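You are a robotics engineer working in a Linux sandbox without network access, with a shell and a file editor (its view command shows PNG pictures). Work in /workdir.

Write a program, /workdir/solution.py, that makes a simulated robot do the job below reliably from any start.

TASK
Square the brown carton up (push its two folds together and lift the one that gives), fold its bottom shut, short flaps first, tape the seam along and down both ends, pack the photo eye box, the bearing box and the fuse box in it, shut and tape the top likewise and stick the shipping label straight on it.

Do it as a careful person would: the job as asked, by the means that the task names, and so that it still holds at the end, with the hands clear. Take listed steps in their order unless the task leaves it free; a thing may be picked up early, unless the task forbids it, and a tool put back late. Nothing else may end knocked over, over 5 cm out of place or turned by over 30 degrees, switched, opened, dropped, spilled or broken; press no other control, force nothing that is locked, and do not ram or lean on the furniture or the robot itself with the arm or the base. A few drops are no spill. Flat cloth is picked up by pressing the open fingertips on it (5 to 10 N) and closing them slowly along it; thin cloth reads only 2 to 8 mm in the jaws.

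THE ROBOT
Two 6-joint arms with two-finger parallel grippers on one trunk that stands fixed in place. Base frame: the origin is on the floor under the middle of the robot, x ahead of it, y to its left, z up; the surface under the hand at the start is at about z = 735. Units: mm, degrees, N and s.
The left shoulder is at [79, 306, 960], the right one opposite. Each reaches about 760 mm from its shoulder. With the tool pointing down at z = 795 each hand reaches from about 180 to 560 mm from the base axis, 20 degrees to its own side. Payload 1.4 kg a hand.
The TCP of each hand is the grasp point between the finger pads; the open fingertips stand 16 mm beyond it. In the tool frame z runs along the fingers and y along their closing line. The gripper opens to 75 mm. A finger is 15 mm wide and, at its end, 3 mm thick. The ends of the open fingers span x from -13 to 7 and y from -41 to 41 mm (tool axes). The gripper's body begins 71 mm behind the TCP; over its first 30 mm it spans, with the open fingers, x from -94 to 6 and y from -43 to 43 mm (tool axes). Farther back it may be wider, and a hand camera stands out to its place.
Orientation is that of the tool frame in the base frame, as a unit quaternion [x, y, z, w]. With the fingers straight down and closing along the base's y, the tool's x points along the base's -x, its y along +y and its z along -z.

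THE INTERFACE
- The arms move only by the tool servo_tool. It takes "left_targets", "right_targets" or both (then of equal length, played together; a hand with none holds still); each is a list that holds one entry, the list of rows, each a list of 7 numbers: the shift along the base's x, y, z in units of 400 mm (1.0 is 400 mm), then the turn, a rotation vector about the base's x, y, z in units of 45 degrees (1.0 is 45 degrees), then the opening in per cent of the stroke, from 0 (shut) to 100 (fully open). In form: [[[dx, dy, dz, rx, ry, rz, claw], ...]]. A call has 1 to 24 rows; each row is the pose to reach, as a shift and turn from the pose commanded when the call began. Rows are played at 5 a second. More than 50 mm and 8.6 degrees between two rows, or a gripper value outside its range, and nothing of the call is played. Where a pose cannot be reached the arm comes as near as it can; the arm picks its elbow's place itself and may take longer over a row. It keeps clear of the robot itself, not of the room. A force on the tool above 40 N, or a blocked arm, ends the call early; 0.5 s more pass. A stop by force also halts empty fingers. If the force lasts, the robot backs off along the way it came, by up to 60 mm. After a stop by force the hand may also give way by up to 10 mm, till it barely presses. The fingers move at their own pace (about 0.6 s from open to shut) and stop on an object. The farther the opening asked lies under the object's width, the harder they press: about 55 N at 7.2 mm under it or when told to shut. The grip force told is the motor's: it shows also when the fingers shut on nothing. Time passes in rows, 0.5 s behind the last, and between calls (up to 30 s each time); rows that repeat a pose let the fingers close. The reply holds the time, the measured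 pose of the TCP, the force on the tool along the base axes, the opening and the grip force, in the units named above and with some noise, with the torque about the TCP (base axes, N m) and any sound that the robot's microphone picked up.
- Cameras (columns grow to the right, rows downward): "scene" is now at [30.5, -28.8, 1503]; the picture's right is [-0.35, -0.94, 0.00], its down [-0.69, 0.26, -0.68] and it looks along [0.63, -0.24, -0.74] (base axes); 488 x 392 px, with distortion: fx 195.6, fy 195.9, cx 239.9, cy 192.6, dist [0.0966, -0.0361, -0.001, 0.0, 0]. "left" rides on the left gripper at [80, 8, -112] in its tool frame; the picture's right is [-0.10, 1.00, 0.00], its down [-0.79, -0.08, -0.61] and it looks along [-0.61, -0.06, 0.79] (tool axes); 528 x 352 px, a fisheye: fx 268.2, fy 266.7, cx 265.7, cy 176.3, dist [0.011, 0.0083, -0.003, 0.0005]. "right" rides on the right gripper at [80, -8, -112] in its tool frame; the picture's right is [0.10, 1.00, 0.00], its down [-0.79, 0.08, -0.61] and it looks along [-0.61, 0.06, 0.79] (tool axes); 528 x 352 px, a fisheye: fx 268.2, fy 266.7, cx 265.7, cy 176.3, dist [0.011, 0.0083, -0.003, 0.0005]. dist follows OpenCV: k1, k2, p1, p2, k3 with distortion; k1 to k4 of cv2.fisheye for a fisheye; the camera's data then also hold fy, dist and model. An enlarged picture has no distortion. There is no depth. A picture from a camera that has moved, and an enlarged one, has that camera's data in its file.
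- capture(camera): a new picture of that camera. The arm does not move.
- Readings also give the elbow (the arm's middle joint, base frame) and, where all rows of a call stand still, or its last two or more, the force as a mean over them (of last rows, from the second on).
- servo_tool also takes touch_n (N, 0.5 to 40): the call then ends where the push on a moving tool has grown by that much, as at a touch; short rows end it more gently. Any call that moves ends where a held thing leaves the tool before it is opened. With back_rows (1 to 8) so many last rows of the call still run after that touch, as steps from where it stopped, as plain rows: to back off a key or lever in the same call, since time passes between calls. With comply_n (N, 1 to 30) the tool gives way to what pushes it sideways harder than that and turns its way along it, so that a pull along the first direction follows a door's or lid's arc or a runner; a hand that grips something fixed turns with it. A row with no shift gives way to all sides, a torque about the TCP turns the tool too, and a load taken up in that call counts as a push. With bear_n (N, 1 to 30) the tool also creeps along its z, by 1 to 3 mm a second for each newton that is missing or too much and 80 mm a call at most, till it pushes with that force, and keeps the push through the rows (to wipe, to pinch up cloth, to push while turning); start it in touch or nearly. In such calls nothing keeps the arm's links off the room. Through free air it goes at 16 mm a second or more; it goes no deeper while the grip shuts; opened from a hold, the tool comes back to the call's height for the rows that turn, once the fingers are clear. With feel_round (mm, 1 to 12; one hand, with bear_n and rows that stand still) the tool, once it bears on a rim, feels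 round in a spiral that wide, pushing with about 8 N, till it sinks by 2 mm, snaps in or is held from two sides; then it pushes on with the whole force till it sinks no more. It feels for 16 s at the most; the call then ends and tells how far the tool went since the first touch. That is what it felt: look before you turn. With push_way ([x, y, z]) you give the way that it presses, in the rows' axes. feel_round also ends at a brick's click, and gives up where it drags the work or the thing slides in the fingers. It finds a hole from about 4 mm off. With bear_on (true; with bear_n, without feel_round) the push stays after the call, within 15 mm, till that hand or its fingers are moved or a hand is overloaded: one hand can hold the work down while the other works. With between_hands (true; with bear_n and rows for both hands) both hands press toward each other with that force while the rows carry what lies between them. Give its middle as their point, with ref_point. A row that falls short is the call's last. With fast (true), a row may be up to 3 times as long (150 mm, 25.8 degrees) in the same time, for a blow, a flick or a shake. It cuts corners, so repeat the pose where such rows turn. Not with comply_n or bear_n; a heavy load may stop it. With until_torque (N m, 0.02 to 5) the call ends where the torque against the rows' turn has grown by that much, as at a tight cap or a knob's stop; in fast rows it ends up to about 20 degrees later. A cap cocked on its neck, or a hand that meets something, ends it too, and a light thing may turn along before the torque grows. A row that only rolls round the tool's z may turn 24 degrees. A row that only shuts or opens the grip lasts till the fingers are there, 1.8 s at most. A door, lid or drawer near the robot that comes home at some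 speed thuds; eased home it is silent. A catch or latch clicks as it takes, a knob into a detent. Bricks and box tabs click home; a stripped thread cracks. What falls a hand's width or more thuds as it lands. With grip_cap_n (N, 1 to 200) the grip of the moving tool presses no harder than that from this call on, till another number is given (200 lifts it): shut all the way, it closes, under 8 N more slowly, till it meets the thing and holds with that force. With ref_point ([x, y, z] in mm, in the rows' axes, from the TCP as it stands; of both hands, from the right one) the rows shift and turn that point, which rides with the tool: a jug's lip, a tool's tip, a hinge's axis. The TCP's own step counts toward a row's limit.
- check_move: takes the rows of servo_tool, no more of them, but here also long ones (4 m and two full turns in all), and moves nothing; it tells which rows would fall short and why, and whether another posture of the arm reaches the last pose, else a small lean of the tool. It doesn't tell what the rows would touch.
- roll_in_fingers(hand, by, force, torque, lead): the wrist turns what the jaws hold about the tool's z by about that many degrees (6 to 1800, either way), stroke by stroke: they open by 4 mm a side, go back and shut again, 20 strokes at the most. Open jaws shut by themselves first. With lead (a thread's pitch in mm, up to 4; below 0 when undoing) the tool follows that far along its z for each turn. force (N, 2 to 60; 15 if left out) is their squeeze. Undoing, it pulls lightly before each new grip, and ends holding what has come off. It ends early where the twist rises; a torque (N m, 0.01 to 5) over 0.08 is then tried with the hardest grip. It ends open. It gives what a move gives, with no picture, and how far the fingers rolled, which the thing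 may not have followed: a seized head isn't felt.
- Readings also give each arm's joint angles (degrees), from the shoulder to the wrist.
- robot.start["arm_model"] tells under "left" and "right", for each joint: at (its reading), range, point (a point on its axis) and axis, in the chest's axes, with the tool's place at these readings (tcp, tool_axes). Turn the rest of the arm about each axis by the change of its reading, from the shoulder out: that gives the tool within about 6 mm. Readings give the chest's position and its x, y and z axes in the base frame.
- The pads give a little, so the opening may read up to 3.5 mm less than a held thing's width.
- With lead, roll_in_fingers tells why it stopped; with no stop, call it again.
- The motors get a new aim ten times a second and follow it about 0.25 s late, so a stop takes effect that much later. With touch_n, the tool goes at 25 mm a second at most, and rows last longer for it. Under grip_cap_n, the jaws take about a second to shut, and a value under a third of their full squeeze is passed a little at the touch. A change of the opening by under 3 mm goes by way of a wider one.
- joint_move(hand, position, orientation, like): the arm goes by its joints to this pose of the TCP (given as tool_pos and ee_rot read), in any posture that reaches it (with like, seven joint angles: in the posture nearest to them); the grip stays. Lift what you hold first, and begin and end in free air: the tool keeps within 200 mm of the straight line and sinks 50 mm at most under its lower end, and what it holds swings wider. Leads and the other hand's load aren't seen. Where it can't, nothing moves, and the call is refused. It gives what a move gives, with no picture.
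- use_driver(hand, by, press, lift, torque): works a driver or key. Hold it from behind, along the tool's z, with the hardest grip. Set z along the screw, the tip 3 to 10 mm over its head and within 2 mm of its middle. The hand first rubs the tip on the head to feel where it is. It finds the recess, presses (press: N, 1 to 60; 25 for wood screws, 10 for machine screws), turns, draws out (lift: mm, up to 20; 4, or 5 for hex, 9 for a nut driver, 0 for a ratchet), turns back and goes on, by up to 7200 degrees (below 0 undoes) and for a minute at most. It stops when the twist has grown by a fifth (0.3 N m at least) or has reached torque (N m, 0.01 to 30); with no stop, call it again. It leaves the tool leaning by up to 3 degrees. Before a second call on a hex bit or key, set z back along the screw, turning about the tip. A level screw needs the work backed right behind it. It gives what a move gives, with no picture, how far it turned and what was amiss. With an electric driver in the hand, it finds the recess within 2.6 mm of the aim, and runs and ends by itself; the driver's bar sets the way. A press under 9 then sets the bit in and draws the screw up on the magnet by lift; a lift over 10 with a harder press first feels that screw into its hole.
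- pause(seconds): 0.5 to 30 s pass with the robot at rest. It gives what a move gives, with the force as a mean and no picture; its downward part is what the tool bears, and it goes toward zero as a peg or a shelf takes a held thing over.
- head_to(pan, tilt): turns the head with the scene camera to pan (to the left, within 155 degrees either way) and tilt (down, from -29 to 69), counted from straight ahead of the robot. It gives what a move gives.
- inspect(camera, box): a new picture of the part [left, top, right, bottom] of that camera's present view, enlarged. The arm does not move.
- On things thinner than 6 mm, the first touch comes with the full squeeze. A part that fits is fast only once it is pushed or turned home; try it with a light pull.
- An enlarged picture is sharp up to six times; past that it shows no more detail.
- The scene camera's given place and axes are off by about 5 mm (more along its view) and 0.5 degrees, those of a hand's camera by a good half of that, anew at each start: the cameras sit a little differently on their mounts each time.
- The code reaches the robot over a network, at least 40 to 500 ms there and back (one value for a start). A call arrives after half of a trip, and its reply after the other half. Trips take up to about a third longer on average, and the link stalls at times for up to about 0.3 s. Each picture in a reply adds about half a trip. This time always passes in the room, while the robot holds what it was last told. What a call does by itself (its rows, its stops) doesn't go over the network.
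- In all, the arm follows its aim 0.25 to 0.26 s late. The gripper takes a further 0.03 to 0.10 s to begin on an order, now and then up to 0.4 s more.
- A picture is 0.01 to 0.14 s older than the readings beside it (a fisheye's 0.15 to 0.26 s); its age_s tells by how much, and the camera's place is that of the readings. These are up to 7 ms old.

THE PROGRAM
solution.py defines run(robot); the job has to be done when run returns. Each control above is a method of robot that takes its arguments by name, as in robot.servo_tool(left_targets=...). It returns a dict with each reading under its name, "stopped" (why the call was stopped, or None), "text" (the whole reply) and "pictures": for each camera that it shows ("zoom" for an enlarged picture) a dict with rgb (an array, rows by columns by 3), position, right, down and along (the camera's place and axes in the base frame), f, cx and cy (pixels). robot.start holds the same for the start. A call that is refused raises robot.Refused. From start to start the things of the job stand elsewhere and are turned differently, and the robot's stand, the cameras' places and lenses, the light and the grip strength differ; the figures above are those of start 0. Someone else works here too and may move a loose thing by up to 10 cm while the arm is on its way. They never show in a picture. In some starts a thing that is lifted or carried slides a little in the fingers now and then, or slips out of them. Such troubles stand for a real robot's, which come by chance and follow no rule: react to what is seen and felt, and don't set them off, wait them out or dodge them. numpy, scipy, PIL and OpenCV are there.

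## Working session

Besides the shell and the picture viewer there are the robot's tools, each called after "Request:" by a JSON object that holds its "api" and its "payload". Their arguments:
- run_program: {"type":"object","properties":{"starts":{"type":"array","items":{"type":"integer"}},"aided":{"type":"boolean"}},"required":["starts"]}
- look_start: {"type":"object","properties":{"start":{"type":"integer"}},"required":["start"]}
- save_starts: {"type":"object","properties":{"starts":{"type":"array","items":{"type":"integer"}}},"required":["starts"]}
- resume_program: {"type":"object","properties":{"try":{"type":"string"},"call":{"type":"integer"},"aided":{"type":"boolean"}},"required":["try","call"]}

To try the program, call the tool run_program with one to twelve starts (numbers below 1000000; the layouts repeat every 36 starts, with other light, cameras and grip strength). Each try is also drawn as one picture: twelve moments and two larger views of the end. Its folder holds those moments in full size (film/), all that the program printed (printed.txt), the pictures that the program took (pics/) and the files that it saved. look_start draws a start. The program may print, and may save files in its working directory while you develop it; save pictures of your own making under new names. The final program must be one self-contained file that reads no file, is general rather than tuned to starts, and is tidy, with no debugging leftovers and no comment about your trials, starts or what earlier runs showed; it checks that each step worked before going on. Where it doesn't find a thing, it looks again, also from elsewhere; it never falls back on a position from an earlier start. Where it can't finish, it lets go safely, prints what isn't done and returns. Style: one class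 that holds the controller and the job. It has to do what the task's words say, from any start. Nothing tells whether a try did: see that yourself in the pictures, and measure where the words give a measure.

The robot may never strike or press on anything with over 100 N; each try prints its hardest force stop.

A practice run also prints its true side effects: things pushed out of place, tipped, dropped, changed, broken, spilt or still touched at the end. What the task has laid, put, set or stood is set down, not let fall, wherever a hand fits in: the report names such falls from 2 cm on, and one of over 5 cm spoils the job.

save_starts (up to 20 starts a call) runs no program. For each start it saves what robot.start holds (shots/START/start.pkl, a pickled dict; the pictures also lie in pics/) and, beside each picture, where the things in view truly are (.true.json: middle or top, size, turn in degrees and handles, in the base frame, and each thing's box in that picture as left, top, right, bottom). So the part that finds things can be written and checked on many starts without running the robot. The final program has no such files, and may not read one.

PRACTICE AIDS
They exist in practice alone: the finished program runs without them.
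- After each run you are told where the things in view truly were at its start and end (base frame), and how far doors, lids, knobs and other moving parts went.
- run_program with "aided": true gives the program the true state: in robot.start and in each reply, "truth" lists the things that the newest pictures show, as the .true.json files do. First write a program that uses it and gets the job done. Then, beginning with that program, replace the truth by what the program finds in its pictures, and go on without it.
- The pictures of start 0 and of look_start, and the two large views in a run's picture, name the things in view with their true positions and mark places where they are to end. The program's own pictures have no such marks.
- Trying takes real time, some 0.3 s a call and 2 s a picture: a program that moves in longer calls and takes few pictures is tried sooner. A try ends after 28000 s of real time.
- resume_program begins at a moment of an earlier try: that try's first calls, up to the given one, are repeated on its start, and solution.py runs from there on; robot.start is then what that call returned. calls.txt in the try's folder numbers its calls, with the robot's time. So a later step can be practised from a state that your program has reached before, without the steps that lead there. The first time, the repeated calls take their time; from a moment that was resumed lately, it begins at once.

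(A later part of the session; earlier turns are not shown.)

```bash
cd /workdir && cat src/e_arms.py src/c_shapes.py
```

```text
# ---------------------------------------------------------------- the job

PARKED = {'left': np.array([75., -10, 100, 75, 0, 0]), 'right': np.array([-85., -10, 100, 75, 0, 0])}
READY = {'left': np.array([35., 0, 100, 60, 0, 0]), 'right': np.array([-42., 0, 100, 60, 0, 0])}
LOOKING = {'left': np.array([-5., 0, 100, 60, 0, 0]), 'right': np.array([-18., 0, 100, 60, 0, 0])}
OTHER = {'left': 'right', 'right': 'left'}
GENTLE, FIRM = 25., 200.                             # caps on the grip force
WALL_HOLD, FLAP_HOLD = 17., 7.                       # how long card is held bent to take its set
YAWS = {'carton': range(0, 360, 6), 'tape gun': range(0, 360, 6), 'label': range(-60, 61, 6), 'leaflet': range(-40, 41, 4)}
OVERHANG = 50.                                       # by how much the carton may stand out over the table's near edge
HANDY = np.array([380., 150])                        # where a box is easily reached and out of the way
NOWHERE = np.array([[-5000., 0, 0]])                 # a place where the carton would hinder nothing
CLOSE_UP = {'carton': 580, 'tape gun': 460, 'leaflet': 600}


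class Packer:
    """Steers the arms, keeps track of the things on the table and does the job."""

    def __init__(self, robot):
        self.robot, self.reading, self.heard = robot, robot.start, ''
        self.command = {hand: np.r_[self.read_joints(hand), 75] for hand in SIDE}    # joints and opening
        self.errors = {hand: np.zeros(15) for hand in SIDE}     # of the joints, the arm's place and its camera
        self.mounts = {hand: inverse(self.read_pose(hand)) @ view_of(robot.start['pictures'][hand])['pose'] for hand in SIDE}
        self.sightings, self.touches = ({hand: [] for hand in SIDE} for _ in range(2))
        self.loads, self.returns, self.homes, self.cap = dict.fromkeys(SIDE, EMPTY), {}, {}, FIRM
        self.adrift = set()                         # hands whose aim is not known
        self.boxes, self.gun_home, self.seated = dict(BOXES), None, None
        self.scene, self.sight, self.scene_error, self.near, self.left = None, None, np.eye(4), 150., 600.
        self.places, self.shape, self.corner, self.middle = {}, lying_shape(FLAT), FLAT, UPSIDE_DOWN
        self.random, self.doubt = np.random.default_rng(0), 0.

    # ------------------------------------------------------------ moving

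    def read_pose(self, hand):
        pose = shift(*self.reading[hand + '_tool_pos'])
        pose[:3, :3] = Rotation.from_quat(self.reading[hand + '_ee_rot']).as_matrix()
        return pose @ shift(z=TIP)

    def read_joints(self, hand):
        return solve_arm(hand, self.read_pose(hand))[0]

    def bent_joints(self, hand):
        """The readings with what the present push bends beyond them."""
        joints = self.read_joints(hand)
        return joints - (self.command[hand][:6] - joints) * STIFFNESS * FLEX

    def tip(self, hand):
        return true_pose(hand, self.bent_joints(hand), self.errors[hand])

    def opening(self, hand):
        return self.reading[hand + '_gripper_width']

    def posture(self, hand, poses):
        """The true joints for these poses, the frames of the arm, and the margin of its reach."""
        stand = shift(*self.errors[hand][6:9])
        joints, room = solve_arm(hand, inverse(stand) @ poses)
        return joints, [stand @ frame for frame in arm_frames(hand, joints)], room

    def orders(self, hand, joints, frames, forces, load):
        """The joints to command so that the soft arm stands at these, bears its load and exerts these forces.

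        Also gives the lag that this would take; beyond MOST_LAG the forces are cut down.
        """
        axes, sweeps = levers(frames)
        moments = np.cross(direct(frames[6], load.point), forces) + np.cross(direct(frames[6], load.centre), load.weight * Z)
        torques = (sweeps * (forces + load.weight * Z)[..., None, :] + axes * moments[..., None, :]).sum(-1) / 1000
        give = torques * (1 / STIFFNESS + FLEX)
        lag = length((np.radians(give)[..., None] * sweeps).sum(-2))
        return joints - self.errors[hand][:6] - sag(frames) + give * (MOST_LAG / np.maximum(lag, MOST_LAG))[..., None], lag

    def route_of(self, hand, whole):
        """The commands for a way."""
        joints = self.orders(hand, *self.posture(hand, whole.poses)[:2], whole.forces, self.loads[hand])[0]
        return np.column_stack([np.clip(joints, JOINT_LOW + .5, JOINT_HIGH - .5), whole.widths])

    def harmless(self, stop):
        """Whether a stop came of empty fingers leaving the card, or of the friction in an arm that is where it should be."""
        if 'left the tool' in stop:
            return not any(load.weight for load in self.loads.values())
        lags = [length(origin(arm_frames(hand, self.command[hand][:6])[6] - self.read_pose(hand)))
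                for hand in SIDE if f'{hand} hand' in stop]
        return max(lags, default=np.inf) < 15

    def drive(self, routes, step=36, hold=0, patience=2):
        """Takes the arms through lists of commands together, by rows of up to step mm."""
        def tools(hand, commands):
            return arm_frames(hand, commands[:, :6])[-1] @ shift(z=-TIP)
        count, cuts, rows = max(map(len, routes.values())) + hold, 1, {}
        routes = {hand: np.vstack([self.command[hand], route, *[route[-1]] * (count - len(route))]) for hand, route in routes.items()}
        for hand, route in routes.items():
            poses = tools(hand, route)
            steps = np.array([six_of(pose) for pose in inverse(poses[:-1]) @ poses[1:]])
            cuts = np.maximum(cuts, np.ceil(np.max([length(steps[:, :3]) / step, length(steps[:, 3:]) / 7,
                                                    abs(np.diff(route[:, :6], axis=0)).max(1) / 7], 0)).astype(int))
        for hand, route in routes.items():
            rows[hand] = np.vstack([np.linspace([*a[:6], b[6]], b, n + 1)[1:] for a, b, n in zip(route, route[1:], cuts)])
        for first in range(0, cuts.sum(), 24):
            targets = {}
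            for hand in rows:
                start, *poses = tools(hand, np.vstack([self.command[hand], rows[hand][first:first + 24]]))
                targets[hand + '_targets'] = [[
                    [*((origin(pose) - origin(start)) / 400).tolist(), *(six_of(pose @ inverse(start))[3:] / 45).tolist(), float(row[6]) / .75]
                    for pose, row in zip(poses, rows[hand][first:])]]
            self.reading = self.robot.servo_tool(**targets, grip_cap_n=self.cap)
            self.heard += str(self.reading.get('heard', ''))
            stop, text = self.reading['stopped'] or '', self.reading['text']
            shorts = re.findall(r'(left|right) hand out of reach\D*(\d+).*?short by ([\d.]+)', text)
            done = first + min(map(int, [24, *re.findall(r'row (\d+)', stop), *(row for _, row, _ in shorts)]))
            self.command.update({hand: rows[hand][:done][-1] for hand in rows})
            if stop or shorts:
                patience -= bool(stop) and 'left the tool' not in stop
                fatal = stop and (patience < 0 or not self.harmless(stop))
                rest = {hand: np.vstack([self.command[hand], *rows.get(hand, [])[done:]]) for hand in (SIDE if stop else rows)}
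                for hand in SIDE if stop else [hand for hand, _, _ in shorts]:
                    self.command[hand] = np.r_[self.read_joints(hand), self.command[hand][6]]
                    self.adrift.add(hand)
                self.anchor(SIDE)
                if fatal:
                    raise RuntimeError(stop)
                if any(float(far) > (28 if 'other arm' in text else 12) for _, _, far in shorts):
                    raise RuntimeError('a pose was out of reach')
                if stop or done < cuts.sum():
                    self.drive({hand: route[0 if stop else 1:] for hand, route in rest.items()}, step, 0, patience)
                return

    def anchor(self, hands):
        """After a stop or a shortfall the robot has changed its aim; this gives it a known one where the arms stand."""
        for hand in sorted(self.adrift & set(hands)):
            joints = self.read_joints(hand)
            tool = arm_frames(hand, joints)[6] @ shift(z=-TIP)
            with suppress(self.robot.Refused):
                self.reading = self.robot.joint_move(hand=hand, position=origin(tool).tolist(),
                                                     orientation=Rotation.from_matrix(tool[:3, :3]).as_quat().tolist())
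                self.command[hand] = np.r_[joints, self.command[hand][6]]
                self.adrift.remove(hand)

    def follow(self, ways, step=14, hold=1):
        self.drive({hand: self.route_of(hand, whole) for hand, whole in ways.items()}, step, hold)

    def phase(self, plans, k, step=14, hold=1):
        """Follows one phase of the hands' plans."""
        self.follow({hand: phases[k] for hand, phases in plans.items()}, step, hold)

    def miss(self, hand, whole):
        """How far the hand, or the point that its load presses with, is from the end of a way."""
        point = self.loads[hand].point[None]
        return (carry(self.tip(hand), point) - carry(whole.poses[-1], point))[0]

    def trim(self, hand, whole, axes, within):
        """The joints stick: repeats a way till it ends where it should along these axes. Gives the shift that this took."""
        offset = 0 * Z
        for gain in (.9, .8, .7, .6, .5, .4):
            self.follow({hand: moved(shift(*offset), whole)}, 6)
            miss = self.miss(hand, whole) * axes
            if length(miss) < within:
                break
            offset = np.clip(offset - gain * miss, -8 * within, 8 * within)
        return shift(*offset)

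    def arm_blocks(self, hand, joints):
        """Blocks round an arm whose joints truly stand so."""
        frames = arm_frames(hand, joints)
        parts = [carry(frames[6], corners) for corners in HAND_BLOCKS]
        parts += [carry(frames[1], UPPER_ARM_BLOCK), carry(frames[2], block((0, FOREARM + 35), (-40, 40), (0, ELBOW_RISE + 40)))]
        return [corners + self.errors[hand][6:9] for corners in parts]

    def table(self):
        return block((self.near, 1200), (-1200, 900), (TABLE - 60, TABLE))

    def shape_of(self, name):
        return box_shape(self.boxes[name]) if name in BOXES else SHAPES.get(name, self.shape)

    def blocks(self, names):
        return [carry(on_table(*self.places[name]), corners) for name in names if name in self.places
                for corners in HULLS.get(name) or [bounds(self.shape_of(name))]]

    @staticmethod
    def arm_balls(frames, widths, balls):
        """The middles and radii of balls round the hand, and of five more round the arm."""
        arm = np.stack([origin(frame) for frame in (frames[4], frames[3], frames[2] @ shift(130, 0, ELBOW_RISE), frames[2],
                                                    frames[1] @ shift(z=170))], -2)
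        return np.concatenate([hand_balls(frames[6], widths, balls), arm], -2), np.r_[balls[:, 3], 40, 42, 40, 55, 50]

    @staticmethod
    def body_margin(frames, middles, radii):
        """How far the balls of a hand and its wrist stay from its own upper arm and from the trunk."""
        middles, radii = middles[..., :-3, :], radii[:-3]
        gaps = [gap(carry(inverse(frames[1]), middles), UPPER_ARM_BLOCK), *(gap(middles, corners) for corners in TRUNK)]
        return (np.min(gaps, 0) - radii).min(-1)

    def travel(self, goals):
        """Takes hands to these commands round all that is in the way."""
        routes = {}
        self.anchor(goals)
        for hand, goal in goals.items():
            start, other = self.command[hand], OTHER[hand]
            balls = np.vstack([FINGER_BALLS, HAND_BALLS, self.loads[hand].balls])
            others = [self.command[other], *routes.get(other, [])[::-4]]
            blocks = [self.table(), *self.blocks(self.places), *(b for q in others for b in self.arm_blocks(other, q[:6] + self.errors[other][:6]))]

            def joints(bends, count):
                t = np.linspace(0, 1, count + 1)[:, None]
                bends = bends[..., None, :]
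                bowed = start[:6] + t * (goal - start)[:6] + sin(180 * t) * bends[..., :6] + sin(360 * t) * bends[..., 6:]
                return np.clip(bowed, JOINT_LOW + .5, JOINT_HIGH - .5)

            def cost(bends):
                path = joints(bends, 18)
                frames = [shift(*self.errors[hand][6:9]) @ frame for frame in arm_frames(hand, path + self.errors[hand][:6])]
                middles, radii = self.arm_balls(frames, np.full(path.shape[:-1], max(start[6], goal[6])), balls)
                margin = np.min([self.body_margin(frames, middles, radii),
                                 *((gap(middles, corners) - radii).min(-1) for corners in blocks)], 0)
                singular = dread(path[..., 2] - 26, 7) + dread(84 - abs(path[..., 4]), 5)
                return (dread(margin, 12) + singular).mean(-1) * 4 + length(np.diff(path, axis=-2)).sum(-1) / 25
            bends = search(cost, np.zeros(12), np.repeat((22, 8), 6), 40, 5)[0]
            count = 1 + int(abs(np.diff(joints(bends, 18), axis=0)).max(1).sum() / 5)
            routes[hand] = np.column_stack([joints(bends, count)[1:], np.full(count, goal[6])])
        self.drive(routes)

    def approach(self, plans, step=22):
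        """Brings hands to the beginning of their plans, and through the first phase."""
        self.travel({hand: self.route_of(hand, part(phases[0], [0]))[0] for hand, phases in plans.items()})
        self.phase(plans, 0, step)

    def stand_back(self, postures=READY, hands=SIDE):
        goals = {hand: np.r_[postures[hand], self.command[hand][6]] for hand in hands}
        goals = {hand: goal for hand, goal in goals.items() if abs(goal - self.command[hand]).max() > 3}
        if goals:
            self.travel(goals)

    # ------------------------------------------------------------ planning

    def hindrance(self, middles, radii, boxes):
        """The cost of balls coming near the things beside the carton; boxes is the most that a box can cost."""
        total = 0
        for name in set(self.places) - {'carton'}:
            margin = np.min([(gap(middles, corners) - radii).min((-1, -2)) for corners in self.blocks([name])], 0)
            total = total + np.minimum(dread(margin - 1.5 * self.doubt, 7), boxes if name in BOXES else np.inf)
        return total

    @contextmanager
    def reaching_for(self, name):
        """While the way to a thing is planned, it is not in the way itself, but the carton is. Gives its place."""
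        place, self.places['still carton'] = self.places.pop(name), self.places['carton']
        try:
            yield place
        finally:
            self.places[name] = place
            del self.places['still carton']

    def rate(self, hand, action, starts, goals=None, load=EMPTY, boxes=np.inf, blocks=()):
        """The cost of each option of an action, for each of these places or of these moves of its frame."""
        ways = Way(*map(np.stack, zip(*(chain(phases) for _, phases in action))))
        if np.ndim(goals) + np.ndim(starts) > 2:
            ways = part(ways, (slice(None), [*range(0, len(ways.widths[0]) - 1, 2), -1]))
        stands = between(starts, starts if goals is None else goals, ways.shares[0])[..., None, :, :, :]
        poses = stands @ ways.poses
        room = solve_arm(hand, shift(*-self.errors[hand][6:9]) @ poses)[1].min(-1)
        costs = np.array([cost for cost, _ in action]) + dread(room, 2.5)
        hopeful = costs < np.minimum(costs.min(-1, keepdims=True) + 25, 60)
        joints, frames, room = self.posture(hand, poses[hopeful])
        orders, lag = self.orders(hand, joints, frames, direct(stands, ways.forces)[hopeful], load)
        room = np.minimum(orders - JOINT_LOW, JOINT_HIGH - orders).min((-1, -2))
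        widths = np.broadcast_to(ways.widths, poses.shape[:-2])[hopeful]
        middles, radii = self.arm_balls(frames, widths, np.vstack([FINGER_BALLS, load.balls, HAND_BALLS]))
        own = slice(len(FINGER_BALLS) + len(load.balls), None)
        extra = dread(room, 2) / 2 + np.maximum(lag.max(-1) - MOST_LAG, 0) / 6 + self.hindrance(middles, radii, boxes)
        extra += dread((gap(middles[..., own, :], self.table()) - radii[own]).min((-1, -2)), 3)
        extra += dread(self.body_margin(frames, middles, radii).min(-1), 8)
        if len(blocks):
            extra += dread(np.min([(gap(middles, corners) - radii).min((-1, -2)) for corners in blocks], 0), 14)
        costs[hopeful] += extra
        costs[~hopeful] += 60
        return costs

    def effort(self, works, starts, goals=None, boxes=np.inf):
        """The cost of works, each a hand, an action and perhaps a load, when they are done in the best way."""
        return sum(self.rate(hand, action, starts, goals, *load, boxes=boxes).min(-1) for hand, action, *load in works)

    def choose(self, costs):
        """The index of the least cost; after a failure, others that are nearly as low get their chance."""
        return np.argmin(costs + self.doubt * self.random.random(len(costs)))

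    def plan(self, hand, action, start=None, goal=None, load=EMPTY, blocks=()):
        """The phases of an action's best option, in the base frame; at the carton if no place is given."""
        start = self.places['carton'] if start is None else start
        costs = self.rate(hand, action, start, goal, load, blocks=blocks)
        if costs.min() > 75:
            raise RuntimeError(f'the {hand} hand has no way there')
        return [moved(between(start, start if goal is None else goal, whole.shares), whole)
                for whole in action[self.choose(costs)][1]]

    def crowding(self, hull, start, goals, boxes=np.inf):
        """The cost of the carton's going to these places: for the way, what is near it and the table's edges."""
        balls, radius = floor_balls(hull)
        corners = carry(on_table(*goals.T), hull)
        edge = np.minimum(corners[..., 0].min(-1) - max(self.near - OVERHANG, TRUNK_FRONT), self.left - corners[..., 1].max(-1))
        moves = labour(goals - start)
        near = self.hindrance(carry(between(start, goals, (.25, .5, .75, 1)), balls), radius, boxes)
        return near + dread(edge, 8) + moves + 3 * (moves > 0)

# ---------------------------------------------------------------- the things of the job

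BOARD, CARTON_LENGTH, CARTON_WIDTH, FLAP, SLOT = 3.4, 220., 150., 75., 2.6
HALF_HEIGHTS = (51., 47.5, 51., 47.5)               # of the walls; the long ones come first and third
UPRIGHT, UPSIDE_DOWN = 54.4, 126.                    # heights of the carton's middle on its bottom and on its open top
FLAT = 2.2                                           # angle between the walls of the folded carton
Box = namedtuple('Box', 'colour long wide high weight berth')
BOXES = {'photo eye box': Box('blue', 98., 48., 38., 1., (0, 36)),
         'bearing box': Box('green', 54., 54., 30., 2.2, (-38, -35)),
         'fuse box': Box('yellow', 66., 40., 26., .5, (39, -33))}
LABEL_LENGTH, LABEL_WIDTH, FEEDER_HEIGHT = 114., 76., 75.


def block(xs, ys, zs):
    return np.array(list(itertools.product(xs, ys, zs)), float)


def drum(x, y, radius, zs, sides=24):
    angles = np.arange(sides) * 360 / sides
    return np.concatenate([np.column_stack([x + radius * cos(angles), y + radius * sin(angles), z + 0 * angles])
                           for z in zs])


def placed(pose, shape):
    return [(colour, carry(pose, corners)) for colour, corners in shape]


def carton_shape(corner=90., upper=(0, 0, 0, 0), lower=(0, 0, 0, 0)):
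    """The carton round its middle, x along its length; corner is the angle between its walls."""
    parts, across = [], np.array([cos(corner), sin(corner), 0]) * CARTON_WIDTH / 2
    for k, half in enumerate(HALF_HEIGHTS):
        middle, width = (X * CARTON_LENGTH / 2, CARTON_WIDTH) if k % 2 else (-across, CARTON_LENGTH)
        wall = turn(Z, 180 * (k // 2)) @ shift(*middle) @ turn(Z, corner * (k % 2))
        parts.append(carry(wall, block((-width / 2, width / 2), (-BOARD, 0), (-half, half))))
        flap = block((SLOT - width / 2, width / 2 - SLOT), (-BOARD, 0), (0, FLAP))
        parts.append(carry(wall @ shift(z=half) @ turn(X, -upper[k]), flap))
        parts.append(carry(wall @ turn(Y, 180) @ shift(z=half) @ turn(X, -lower[k]), flap))
    return [('card', corners) for corners in parts]


def lying_shape(corner):
    """The carton on its lower long wall, round that wall's middle; x points to the folding side."""
    rise = shift(cos(corner) * CARTON_WIDTH / 2, 0, BOARD + sin(corner) * CARTON_WIDTH / 2)
    return placed(rise @ turn(X, 90), carton_shape(corner))


OPEN, SHUT = (0, 0), (90, 90)                        # angles of a pair of flaps; first that of the left hand's flap
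SPRUNG = 48                                          # angle of a flap that was held down and let go again


def standing(middle, short=OPEN, long=OPEN):
    """The carton with its upper flaps at these angles; middle is UPRIGHT or UPSIDE_DOWN."""
    upper = long[1], short[1], long[0], short[0]
    return placed(shift(z=middle), carton_shape(90, upper, [90 * (middle == UPRIGHT)] * 4))


ON_END = placed(shift(z=CARTON_LENGTH / 2 + BOARD) @ turn(Y, 90), carton_shape(upper=[90] * 4))


def box_shape(box):
    return [(box.colour, block((-box.long / 2, box.long / 2), (-box.wide / 2, box.wide / 2), (0, box.high)))]


def on_its_side(box):
    return box._replace(wide=box.high, high=box.wide)


# x points from the free end of the label to its far end
LABEL = [('white', block((-LABEL_LENGTH / 2, LABEL_LENGTH / 2), (-LABEL_WIDTH / 2, LABEL_WIDTH / 2), [FEEDER_HEIGHT]))]


# The tape gun's x runs from its handle to its roller, and its z along the roller.
GUN_REST, HANDLE = 29., 22.                          # height of its middle when it lies on the table; width of its handle
ROLLER, ROLLER_RADIUS = np.array([141.5, -50.5, 0]), 12.
GUN = [('red', np.vstack([block((-150, -21.5), (-28.5, -7.5), (-14, 14)), block((-148, -23.5), (-26, -10), (-16, 16))])),
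       ('amber', drum(38, 8.5, 53.5, (-24.4, 24.4))), ('black', drum(*ROLLER[:2], 11.5, (-25, 25), 12))]
GUN_FACE = np.vstack([block(np.arange(-16, 96, 1.5), np.arange(-30, 4, 1.5), [24.4]),       # of the roll and the handle
                      block(range(-36, -17), np.arange(-26, -9, 1.5), [15])])

LEAFLET_FACE = shift(-96.5) @ turn(Y, 29) @ turn(Y, -90)
LEAFLET_PICTURES = np.array([[218, 151, 0], [228, 50, 0], [230, -50, 0], [232, -149, 0], [137, 150, 0], [140, 50, 0],
                             [130, -50, 0], [52, 100, 0], [58, -101, 0]], float)
LEAFLET = [('card', carry(LEAFLET_FACE, drum(x, y, 30, [0], 8))) for x, y, _ in LEAFLET_PICTURES]


def ring(x, y, z, middle=0):
    """Eight points round a rectangle."""
    return np.delete(block((middle - x, middle, middle + x), (-y, 0, y), [z]), 4, 0)


def box_marks(box):
    return [(box.colour, ring(box.long / 2 + beyond, box.wide / 2 + beyond, box.high), weight)
            for beyond, weight in ((-4, 1), (30, -1))]


# What to look for from above: a colour, points of the thing, and whether it shows there or not.
MARKS = {
    'carton': [('card', ring(173, 114, 10, 75), 1), ('card', ring(200, 140, 10, 75), -1)],
    'tape gun': [('amber', drum(38, 8.5, 46, [53], 8), .5), ('red', block((-135, -90, -45, 38), [-16], [45]), .5),
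                 ('red', block((-135, -90), (-75, 40), [45]), -.5), ('amber', drum(38, 8.5, 95, [53], 8), -.5)],
    'label': [('white', ring(42, 28, FEEDER_HEIGHT), 1), ('white', block((0, 35, 70), (-49, 49), [FEEDER_HEIGHT]), -.75),
              ('white', block([72], (-20, 20), [FEEDER_HEIGHT]), -.25)],
    'leaflet': [('card', carry(LEAFLET_FACE, LEAFLET_PICTURES), 1.3),
                ('card', carry(LEAFLET_FACE, LEAFLET_PICTURES + [0, -56, 0]), -.7),
                ('card', carry(LEAFLET_FACE, block((35, 70), (-175, -20, 20, 175), [0])), -.6)],
    **{name: box_marks(box) for name, box in BOXES.items()}}
SHAPES = {'tape gun': placed(shift(z=GUN_REST), GUN), 'label': LABEL, 'leaflet': LEAFLET}


def scan(view, marks, xs, ys, yaws):
    """How well marks fit at best within these ranges, up to about 1, and at which place (x, y, yaw)."""
    step, border = 4, 80
    xs, ys = (np.arange(low - step * border, high + step * border, step) for low, high in (xs, ys))
    maps = {(colour, z): from_above(view, cv2.blur(tint(view, colour), (3, 3)), TABLE + z, xs, ys)
            for colour, z in {(colour, round(z, -1)) for colour, points, _ in marks for z in points[:, 2]}}
    best = 0., (0., 0., 0.)
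    for yaw in yaws:
        score = 0
        for colour, points, weight in marks:
            for x, y, z in carry(turn(Z, yaw), points):
                i, j = round(x / step), round(y / step)
                score = score + weight / len(points) * maps[colour, round(z, -1)][border + i:i - border, border + j:j - border]
        i, j = np.unravel_index(np.nan_to_num(score).argmax(), score.shape)
        if score[i, j] > best[0]:
            best = score[i, j], (xs[border + i], ys[border + j], yaw)
    return best


def table_edges(view):
    """The x of the table's near edge, or of what hides it, and the y of its left edge."""
    def last_rise(light):
        rises = np.ma.masked_invalid(np.log(light[6:] / light[:-6]))
        strength = np.array([np.percentile(row.compressed(), 30) if row.count() > 15 else 0 for row in rises])
        return np.nonzero(strength >= min(.3, .7 * strength.max()))[0][-1]
    grey = np.where(tint(view, 'card') > .6, np.nan, view['light'])
    xs, ys = np.arange(120, 460, 2.), np.arange(620, 150, -2.)
    near = xs[last_rise(from_above(view, grey, TABLE, xs, np.arange(-450, 240, 6.)))]
    return near, ys[last_rise(from_above(view, grey, TABLE, np.arange(near + 30, 800, 6), ys).T)]


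def settle(view, thing, place):
    """The place of a thing with this shape, refined in a close view, and how well it fits."""
    def shape(values):
        return placed(on_table(*values), thing)
    if thing is not LABEL:
        place = climb(lambda values: agreement(view, shape(values)), place, (6, 6, 6))[0]
    return fit(lambda values: [(view, shape(values))], place, (10, 10, 10), (24, 12, 8, 4, 2, 2))[:2]


def slot_light(view, place):
    """How light the folded carton is where the slots between its flaps should be."""
    slots = carry(on_table(*place), block(range(32, 50, 2), np.r_[-120:-55:4, 58:120:4], [9]))
    return sample(view['light'], project(view, slots), 255).reshape(9, -1).mean(1).min()
```

```bash
cd /workdir; cat c9.py; cat dev.py
```

```text
import re,glob,sys
for d in sorted(glob.glob('runs/05[12]_start*')):
    L=open(d+'/log.txt').read().split('\n'); step=''; out=[]; last={}
    for l in L:
        if '====' in l: step=int(l.split('====')[1].split()[0])
        s=re.sub(r'\s+',' ',l).replace('[ ','[').replace('.]',']').replace('. ',' ')
        if step in (5,12) and re.search(r'follow: r .* \| l ',s):
            m=re.findall(r'(r|l) \[[^]]*\] e\[([^]]*)\] F\[[^]]*\] w(\d+)',s)
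            out.append(f"{step}:"+' '.join(f"{h}z{e.split()[2]}w{w}" for h,e,w in m[::-1]))
        if step==9 and re.search(r'F\[-?0 -?0 -2\]',s): last=re.findall(r'follow: (.) .* e\[([^]]*)\]',s)[0]; n=len(out); out.append('P'+last[0]+last[1].replace(' ',','))
    k=max(i for i,o in enumerate(out) if o[0]=='P')
    print(d.split('start')[1].ljust(4),*[o for i,o in enumerate(out) if o[0]!='P' or i==k])
import glob,json,pickle,time,sys,os
os.environ.setdefault('OMP_NUM_THREADS','1'); os.environ.setdefault('OPENBLAS_NUM_THREADS','1')
_all=f'/tmp/all_{os.getpid()}.py'
open(_all,'w').write(''.join(open(f).read() for f in sorted(glob.glob('/workdir/src/*.py'))))
exec(compile(open(_all).read(),_all,'exec'))
np.set_printoptions(precision=1,suppress=True,linewidth=200)
def load(f):
    c=json.load(open(f[:-4]+'.json')); c['rgb']=cv2.imread(f)[...,::-1].copy(); return c
def draw(view,shape,im=None,col=(0,255,0),s=1):
    if im is None: im=cv2.resize(np.ascontiguousarray(view['rgb'][...,::-1]),None,fx=s,fy=s,interpolation=cv2.INTER_CUBIC)
    for c,V in shape:
        r=(project(view,outline(view,V,10)@V)+.5)*s-.5
        cv2.polylines(im,[np.round(r*16).astype(np.int32)],True,col,1,cv2.LINE_AA,4)
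    return im
def tile(ims,cols,f='v/m.png'):
    h=max(i.shape[0] for i in ims);w=max(i.shape[1] for i in ims)
    ims=[np.pad(i,((0,h-i.shape[0]),(0,w-i.shape[1]),(0,0))) for i in ims]; ims+=[ims[0]*0]*(-len(ims)%cols)
    cv2.imwrite(f,np.vstack([np.hstack(ims[i:i+cols]) for i in range(0,len(ims),cols)]))
def tp(t,dyaw=0): return np.array([*t['centre'][:2],t['yaw']+dyaw])
class _U(pickle.Unpickler):
    def find_class(s,m,n):
        return globals()[n] if n in globals() and not m.startswith('numpy') and m!='builtins' else super().find_class(m,n)
def job_at(run,call):
    k,st=_U(open(f'/workdir/runs/{run}/state_{call}.pkl','rb')).load()
    j=Packer.__new__(Packer); j.__dict__.update({'gun_home':None,**st},loads=dict.fromkeys(SIDE,EMPTY),returns={},homes={},adrift=set()); j.boxes={n:Box(*st.get('boxes',BOXES)[n]) for n in BOXES}; return j
def zoom_at(run,call):
    """the zoom picture of this inspect call"""
    calls=[int(l.split()[0]) for l in open(f'/workdir/runs/{run}/calls.txt') if 'inspect' in l]
    return sorted(glob.glob(f'/workdir/runs/{run}/pics/*zoom.png'))[calls.index(call)]
def zoom_after(run,call):
    return zoom_at(run,min(int(l.split()[0]) for l in open(f'/workdir/runs/{run}/calls.txt') if 'inspect' in l and int(l.split()[0])>call))
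def pic_at(run,call):
    """the picture of this capture or inspect call"""
    calls=[int(l.split()[0]) for l in open(f'/workdir/runs/{run}/calls.txt') if 'inspect' in l or 'capture' in l]
    fs=[f for f in sorted(glob.glob(f'/workdir/runs/{run}/pics/*.png')) if not os.path.basename(f).startswith('000')]
    return fs[calls.index(call)]
def caps(run,a,b,kind='capture'):
    return [int(l.split()[0]) for l in open(f'/workdir/runs/{run}/calls.txt') if kind in l and a<=int(l.split()[0])<=b]
```

```bash
cd /workdir && cat src/f_look.py
```

```text
    # ------------------------------------------------------------ looking

    def scene_view(self, picture):
        view = view_of(picture)
        return dict(view, pose=view['pose'] @ self.scene_error)

    def camera(self, hand):
        """The pose of a hand's camera on that hand."""
        return self.mounts[hand] @ nudge(self.errors[hand][9:])

    def hand_view(self, hand):
        """A picture of a hand's camera; the arm must have been at rest."""
        picture = self.robot.capture(camera=hand)['pictures'][hand]
        return dict(view_of(picture), pose=self.tip(hand) @ self.camera(hand))

    def turn_head(self, pan):
        self.reading = self.robot.head_to(pan=pan, tilt=56.)
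        self.scene = self.scene_view(self.robot.capture(camera='scene')['pictures']['scene'])

    def zoom(self, point, size):
        """An enlarged picture, size mm wide, round a point."""
        whole = np.array(self.scene['light'].shape[::-1])
        half = size / 2 * self.scene['f'] / length(point - origin(self.scene['pose'])) * whole / whole[0]
        middle = np.clip(project(self.scene, np.array(point, float)), half, whole - half)
        box = np.r_[middle - half, middle + half].astype(int).tolist()
        return self.scene_view(self.robot.inspect(camera='scene', box=box)['pictures']['zoom'])

    def overviews(self):
        """Views of the whole table, set after set: from the head, from the head turned, and from the hands."""
        for pan in (-15., -35., 10.):
            self.turn_head(pan)
            yield [self.scene, self.zoom((480, 130, TABLE), 800), self.zoom((520, -400, TABLE), 900)]
        self.stand_back(LOOKING)
        self.reading = self.robot.pause(seconds=1.)
        views = [self.hand_view(hand) for hand in SIDE]
        self.stand_back(PARKED)
        yield views

    def close_up(self, name, place, view=None):
        """Refines a thing's place in this or an enlarged picture. Gives the picture, or None if it is not there."""
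        shape = self.shape_of(name)
        middle = carry(on_table(*place), bounds(shape)).mean(0)
        view = view or self.zoom(middle, CLOSE_UP.get(name, 320))
        if name == 'leaflet':
            self.places[name] = np.array(place)
            return view
        if name == 'carton':
            opposite = (*(2 * middle[:2] - place[:2]), place[2] + 180)
            place = min((settle(view, shape, guess)[0] for guess in (place, opposite)), key=lambda guess: slot_light(view, guess))
        place, share = settle(view, shape, place)
        if name in BOXES and name in self.homes:
            fallen = on_its_side(self.boxes[name])
            other_place, other_share = settle(view, box_shape(fallen), place)
            if other_share > max(share + .08, .45):
                self.boxes[name], place, share = fallen, other_place, other_share
        if share > .45:
            self.places[name] = np.array([*place[:2], wrap(place[2])])
            return view

    def find(self, names):
        """Searches the table for these things, and gives a close picture of each."""
        self.stand_back(PARKED)
        found = {}
        for views in self.overviews():
            if not self.places:
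                self.near, self.left = table_edges(self.scene)
            for name in set(names) - set(found):
                xs = 560 if name == 'leaflet' else 150, 1000
                scans = [scan(view, MARKS[name], xs, (-850, self.left), YAWS.get(name, range(0, 180, 6))) for view in views]
                (score, place), view = max(zip(scans, views), key=lambda pair: pair[0][0])
                view = score > .4 and (self.close_up(name, place) or view.get('model') == 'fisheye' and self.close_up(name, place, view))
                if view:
                    found[name] = view
            if len(found) == len(names):
                return found
        raise RuntimeError('not found: ' + ', '.join(set(names) - set(found)))

    def hidden(self, name):
        """Whether the carton hides a thing from the head."""
        ray = np.linspace((*self.places[name][:2], TABLE), origin(self.scene['pose']), 60)
        return name != 'carton' and gap(ray, self.blocks(['carton'])[0]).min() < 25

    def refind(self, name):
        """Looks at a thing where it was, and searches for it if it has gone."""
        if name not in self.places or not (self.close_up(name, self.places[name]) or self.hidden(name)):
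            self.find([name])

    def survey(self):
        """Finds everything, and from the things' known sizes how the head camera sits on its mount."""
        views = self.find(list(MARKS))
        del views['leaflet']

        def model(values):
            return [(dict(view, pose=view['pose'] @ nudge(values[:6])), placed(on_table(*place), self.shape_of(name)))
                    for (name, view), place in zip(views.items(), values[6:].reshape(-1, 3))]
        start = np.concatenate([np.zeros(6), *(self.places[name] for name in views)])
        values = fit(model, start, [5, 7, 9, .5, .5, .5] + [30, 30, 10] * len(views), (8, 8, 4, 2, 2))[0]
        self.scene_error = self.scene_error @ nudge(values[:6])
        self.places.update(zip(views, values[6:].reshape(-1, 3)))

    def view_points(self, hand, count=8):
        """Postures, as unlike as can be, in which a hand's camera sees much of what is on the table."""
        random, tries = np.random.default_rng(1), 3000
        carton = carry(on_table(*self.places['carton']), bounds(self.shape)).mean(0)
        others = np.mean([(*self.places[name][:2], TABLE) for name in (*BOXES, 'label')], 0)
        poses = (aim(random.uniform(-70, 70, tries) - 30 * SIDE[hand], random.uniform(-5, 45, tries))
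                 @ turn(X, random.uniform(-35, 35, tries)) @ turn(Z, random.uniform(-50, 50, tries)))
        camera = (carton + (others - carton) * (.55 if hand == 'left' else .05) + random.normal(0, 20, (tries, 3))
                  - direct(poses, (-.35, 0, .94)) * random.uniform(280, 400, (tries, 1)))
        poses[:, :3, 3] = camera - direct(poses, origin(self.mounts[hand]))
        joints, frames, room = self.posture(hand, poses)
        middles, radii = self.arm_balls(frames, np.zeros(tries), np.vstack([FINGER_BALLS, HAND_BALLS]))
        margin = np.min([(gap(middles, corners) - radii).min(-1) for corners in self.blocks(self.places)], 0)
        margin = np.minimum(margin, self.body_margin(frames, middles, radii))
        joints = joints[(room > 8) & (margin > 55) & (origin(poses)[:, 2] > TABLE + 120) & (poses[:, 2, 2] < -.55)][:150]
        chosen = joints[:1]
        while len(chosen) < count:
            chosen = np.vstack([chosen, joints[length((joints[:, None] - chosen) * (2, 1, 1, 1, 1, .7)).min(1).argmax()]])
        return chosen[np.argsort(chosen[:, 5])]

    def fit_arm(self, hand):
        """Fits the errors of an arm to where its camera was seen to be and where it touched the table."""
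        joints, cameras, weights = map(np.array, zip(*self.sightings[hand]))
        usual = np.array([1, 1, 1, 5, 5, 3, 20, 20, 20, 2.5, 2.5, 4, .35, .35, .35])

        def misses(errors):
            poses = inverse(cameras) @ true_pose(hand, joints, errors) @ self.mounts[hand] @ nudge(errors[9:])
            heights = [(true_pose(hand, touch, errors)[2, 3] - TABLE - 1.2) / .3 for touch in self.touches[hand]]
            return np.concatenate([*(weight @ six_of(pose) for weight, pose in zip(weights, poses)), heights, errors / usual])
        self.errors[hand] = least_squares(misses, self.errors[hand], loss='soft_l1', f_scale=2).x

    def calibrate(self):
        """The arms are not where they read: each camera is located from the things in several postures."""
        before = dict(self.places)
        shape = [piece for name in set(MARKS) - {'leaflet'} for piece in placed(on_table(*self.places[name]), self.shape_of(name))]
        for hand in SIDE:
            self.sightings[hand] = []
            for joints in self.view_points(hand):
                self.travel({hand: np.r_[joints, 0]})
                self.reading = self.robot.pause(seconds=.5)
                pose, share, information = locate(self.hand_view(hand), shape)
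                if share > .4:
                    doubt = 4 * inverse(information + 1e-6 * np.eye(6)) + np.diag(np.repeat((.7, .15), 3) ** 2)
                    self.sightings[hand].append((self.bent_joints(hand), pose, np.linalg.cholesky(inverse(doubt)).T))
            self.stand_back(PARKED, [hand])
        for name in ('carton', 'tape gun', *BOXES):
            self.refind(name)
        if length(self.places['carton'] - before['carton']) > 4 or min(map(len, self.sightings.values())) < 5:
            raise RuntimeError('the hands could not be located')
        for hand in SIDE:
            self.fit_arm(hand)

    def carton_looks(self):
        """Pictures of the carton, each with places to look for it: where it was, then all round, then from the side."""
        place = self.places['carton']
        middle = carry(on_table(*place), bounds(self.shape)).mean(0)
        self.stand_back()
        yield self.zoom(middle, 620), place[None]
        self.stand_back(PARKED)
        for pan in (-15., -30.):
            self.turn_head(pan)
            yield self.zoom(middle, 900), place + block(range(-120, 121, 40), range(-120, 121, 40), (-40, -20, 0, 20, 40))

    @staticmethod
    def match(view, shape, guesses, angle):
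        """The place and angle near these with which shape(values) suits a picture best, and the share of its outline met."""
        values = max(([*guess, angle] for guess in guesses), key=lambda values: agreement(view, shape(values)))
        values = climb(lambda values: agreement(view, shape(values)), values, (10, 10, 6, 8))[0]
        return fit(lambda values: [(view, shape(values))], values, [10] * 4, (16, 8, 4, 2, 2))[:2]

    def measure(self, *shapes):
        """Measures the carton, which may be askew, and tells which of these shapes it has; without any, it has kept its own."""
        shapes = shapes or [self.shape]
        for view, guesses in self.carton_looks():
            matches = [self.match(view, lambda values: placed(on_table(*values[:3]) @ shear(values[3]), shape), guesses, 0)
                       for shape in shapes]
            scores = np.array([agreement(view, placed(on_table(*values[:3]) @ shear(values[3]), shape))
                               for (values, _), shape in zip(matches, shapes)])
            best = int(np.argmax(scores / abs(scores).max() + [.15 * share for _, share in matches]))
            if matches[best][1] > .35:
                self.places['carton'], self.shape, self.sight = matches[best][0][:3], shapes[best], view
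                return best
        raise RuntimeError('the carton is not as it should be')

    def measure_corner(self):
        """Measures the lying carton and the angle between its walls."""
        def shape(values):
            return placed(on_table(*values[:3]), lying_shape(values[3]))
        for view, guesses in self.carton_looks():
            values, share = max((self.match(view, shape, guesses, corner) for corner in (8, 45, 90)), key=lambda pair: pair[1])
            if share > .35:
                self.places['carton'], self.corner = values[:3], max(values[3], FLAT)
                self.shape = lying_shape(self.corner)
                return
        raise RuntimeError('the carton is not as it should be')

    def confirm(self, hand, name):
        """Checks with the camera of the hand that has come for a thing that it still lies there. Gives the shift to make."""
        self.reading = self.robot.pause(seconds=.5)
        view, shape, known = self.hand_view(hand), self.shape_of(name), self.places[name]
        seen, share, _ = fit(lambda values: [(view, placed(on_table(*values), shape))], known, (4, 4, 3), (8, 4, 2, 2))
        if share < .25 or length(seen - known) > 14 + 3 * self.doubt:
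            del self.places[name]
            raise RuntimeError(f'the {name} is no longer where it was')
        return on_table(*(seen + known) / 2) @ inverse(on_table(*known))

    def gun_seat(self):
        """The hand's present pose on the gun, and whether that could be seen; if not, the gun has slid far.

        The stripes of roll and hub that show between the fingers are matched with those at the time of taking it.
        """
        def stripes(view, grips):
            rise = cv2.Sobel(np.log(view['light']), cv2.CV_32F, 0, 1) / 4
            values = sample(rise / (abs(rise) + .06), project(lens, carry(inverse(grips), points)))
            values = values - values.mean(-1, keepdims=True)
            return values / length(values)[..., None]
        self.reading = self.robot.pause(seconds=.5)
        lens, first = dict(self.seated, pose=self.camera('right')), self.returns['right'][2]
        across, down = (project(lens, carry(inverse(first), GUN_FACE)) - project(lens, np.array([-27., 0, -23]))).T
        points = GUN_FACE[(abs(across - 2) < 15) & (down < 50)]
        grips = slid(first, *block(range(-4, 14), range(-4, 13), [0]).T[:2])
        scores = stripes(self.hand_view('right'), grips) @ stripes(self.seated, first)
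        seen = scores.max() > .5
        grip = grips[scores.argmax()] if seen else slid(first, 16, 8)
        self.loads['right'] = gun_load(grip)
        return grip, seen

    def on_top(self):
        return on_table(*self.places['carton']) @ shift(z=self.middle + HALF_HEIGHTS[0] + BOARD)

    def tape_cover(self):
        """The share of the seam that looks more deeply coloured than the card beside it, in the last picture of the carton."""
        points = carry(self.on_top(), block(range(-100, 101, 5), (-52, -7, 7, 52), [0]))
        depth = sample(self.sight['chroma'].real, project(self.sight, points)).reshape(-1, 4)
        return np.mean(depth[:, 1:3].min(1) - depth[:, ::3].min(1) > .2)

    def label_on_top(self):
        """The label's place on the carton in the last picture of that, or None."""
        def shape(values):
            return placed(self.on_top() @ shift(*values[:2], -FEEDER_HEIGHT) @ turn(Z, values[2]), LABEL)
        guesses = block(range(-40, 41, 10), range(-45, 46, 10), (-15, 0, 15))
        pale = np.clip(1 - self.sight['chroma'].real / .35, 0, 1)
        scores = [cv2.mean(pale, paint(self.sight, shape(values)))[0] for values in guesses]
        view = dict(self.sight, tints={'white': pale})
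        place = fit(lambda values: [(view, shape(values))], guesses[np.argmax(scores)], (10, 10, 10), (12, 8, 4, 2, 2))[0]
        return place if max(scores) > .6 else None

    def seen_inside(self, name):
        """Looks into the carton for a box, with the hand that gets over it best."""
        above = [(cost, [way(shift(z=230) @ aim(*style))]) for cost, style in styles(dict.fromkeys(range(0, 360, 30), 0), {0: 0, 20: 1})]
        hand = min(SIDE, key=lambda hand: self.effort([(hand, above)], self.places['carton']))
        self.approach({hand: self.plan(hand, above)})
        self.reading = self.robot.pause(seconds=.5)
        view = self.hand_view(hand)
        self.stand_back()
        points = carry(on_table(*self.places['carton']), block(range(-105, 106, 5), range(-70, 71, 5), [35]))
        return (sample(tint(view, BOXES[name].colour), project(view, points)) > .5).sum() * 25 > 300
```

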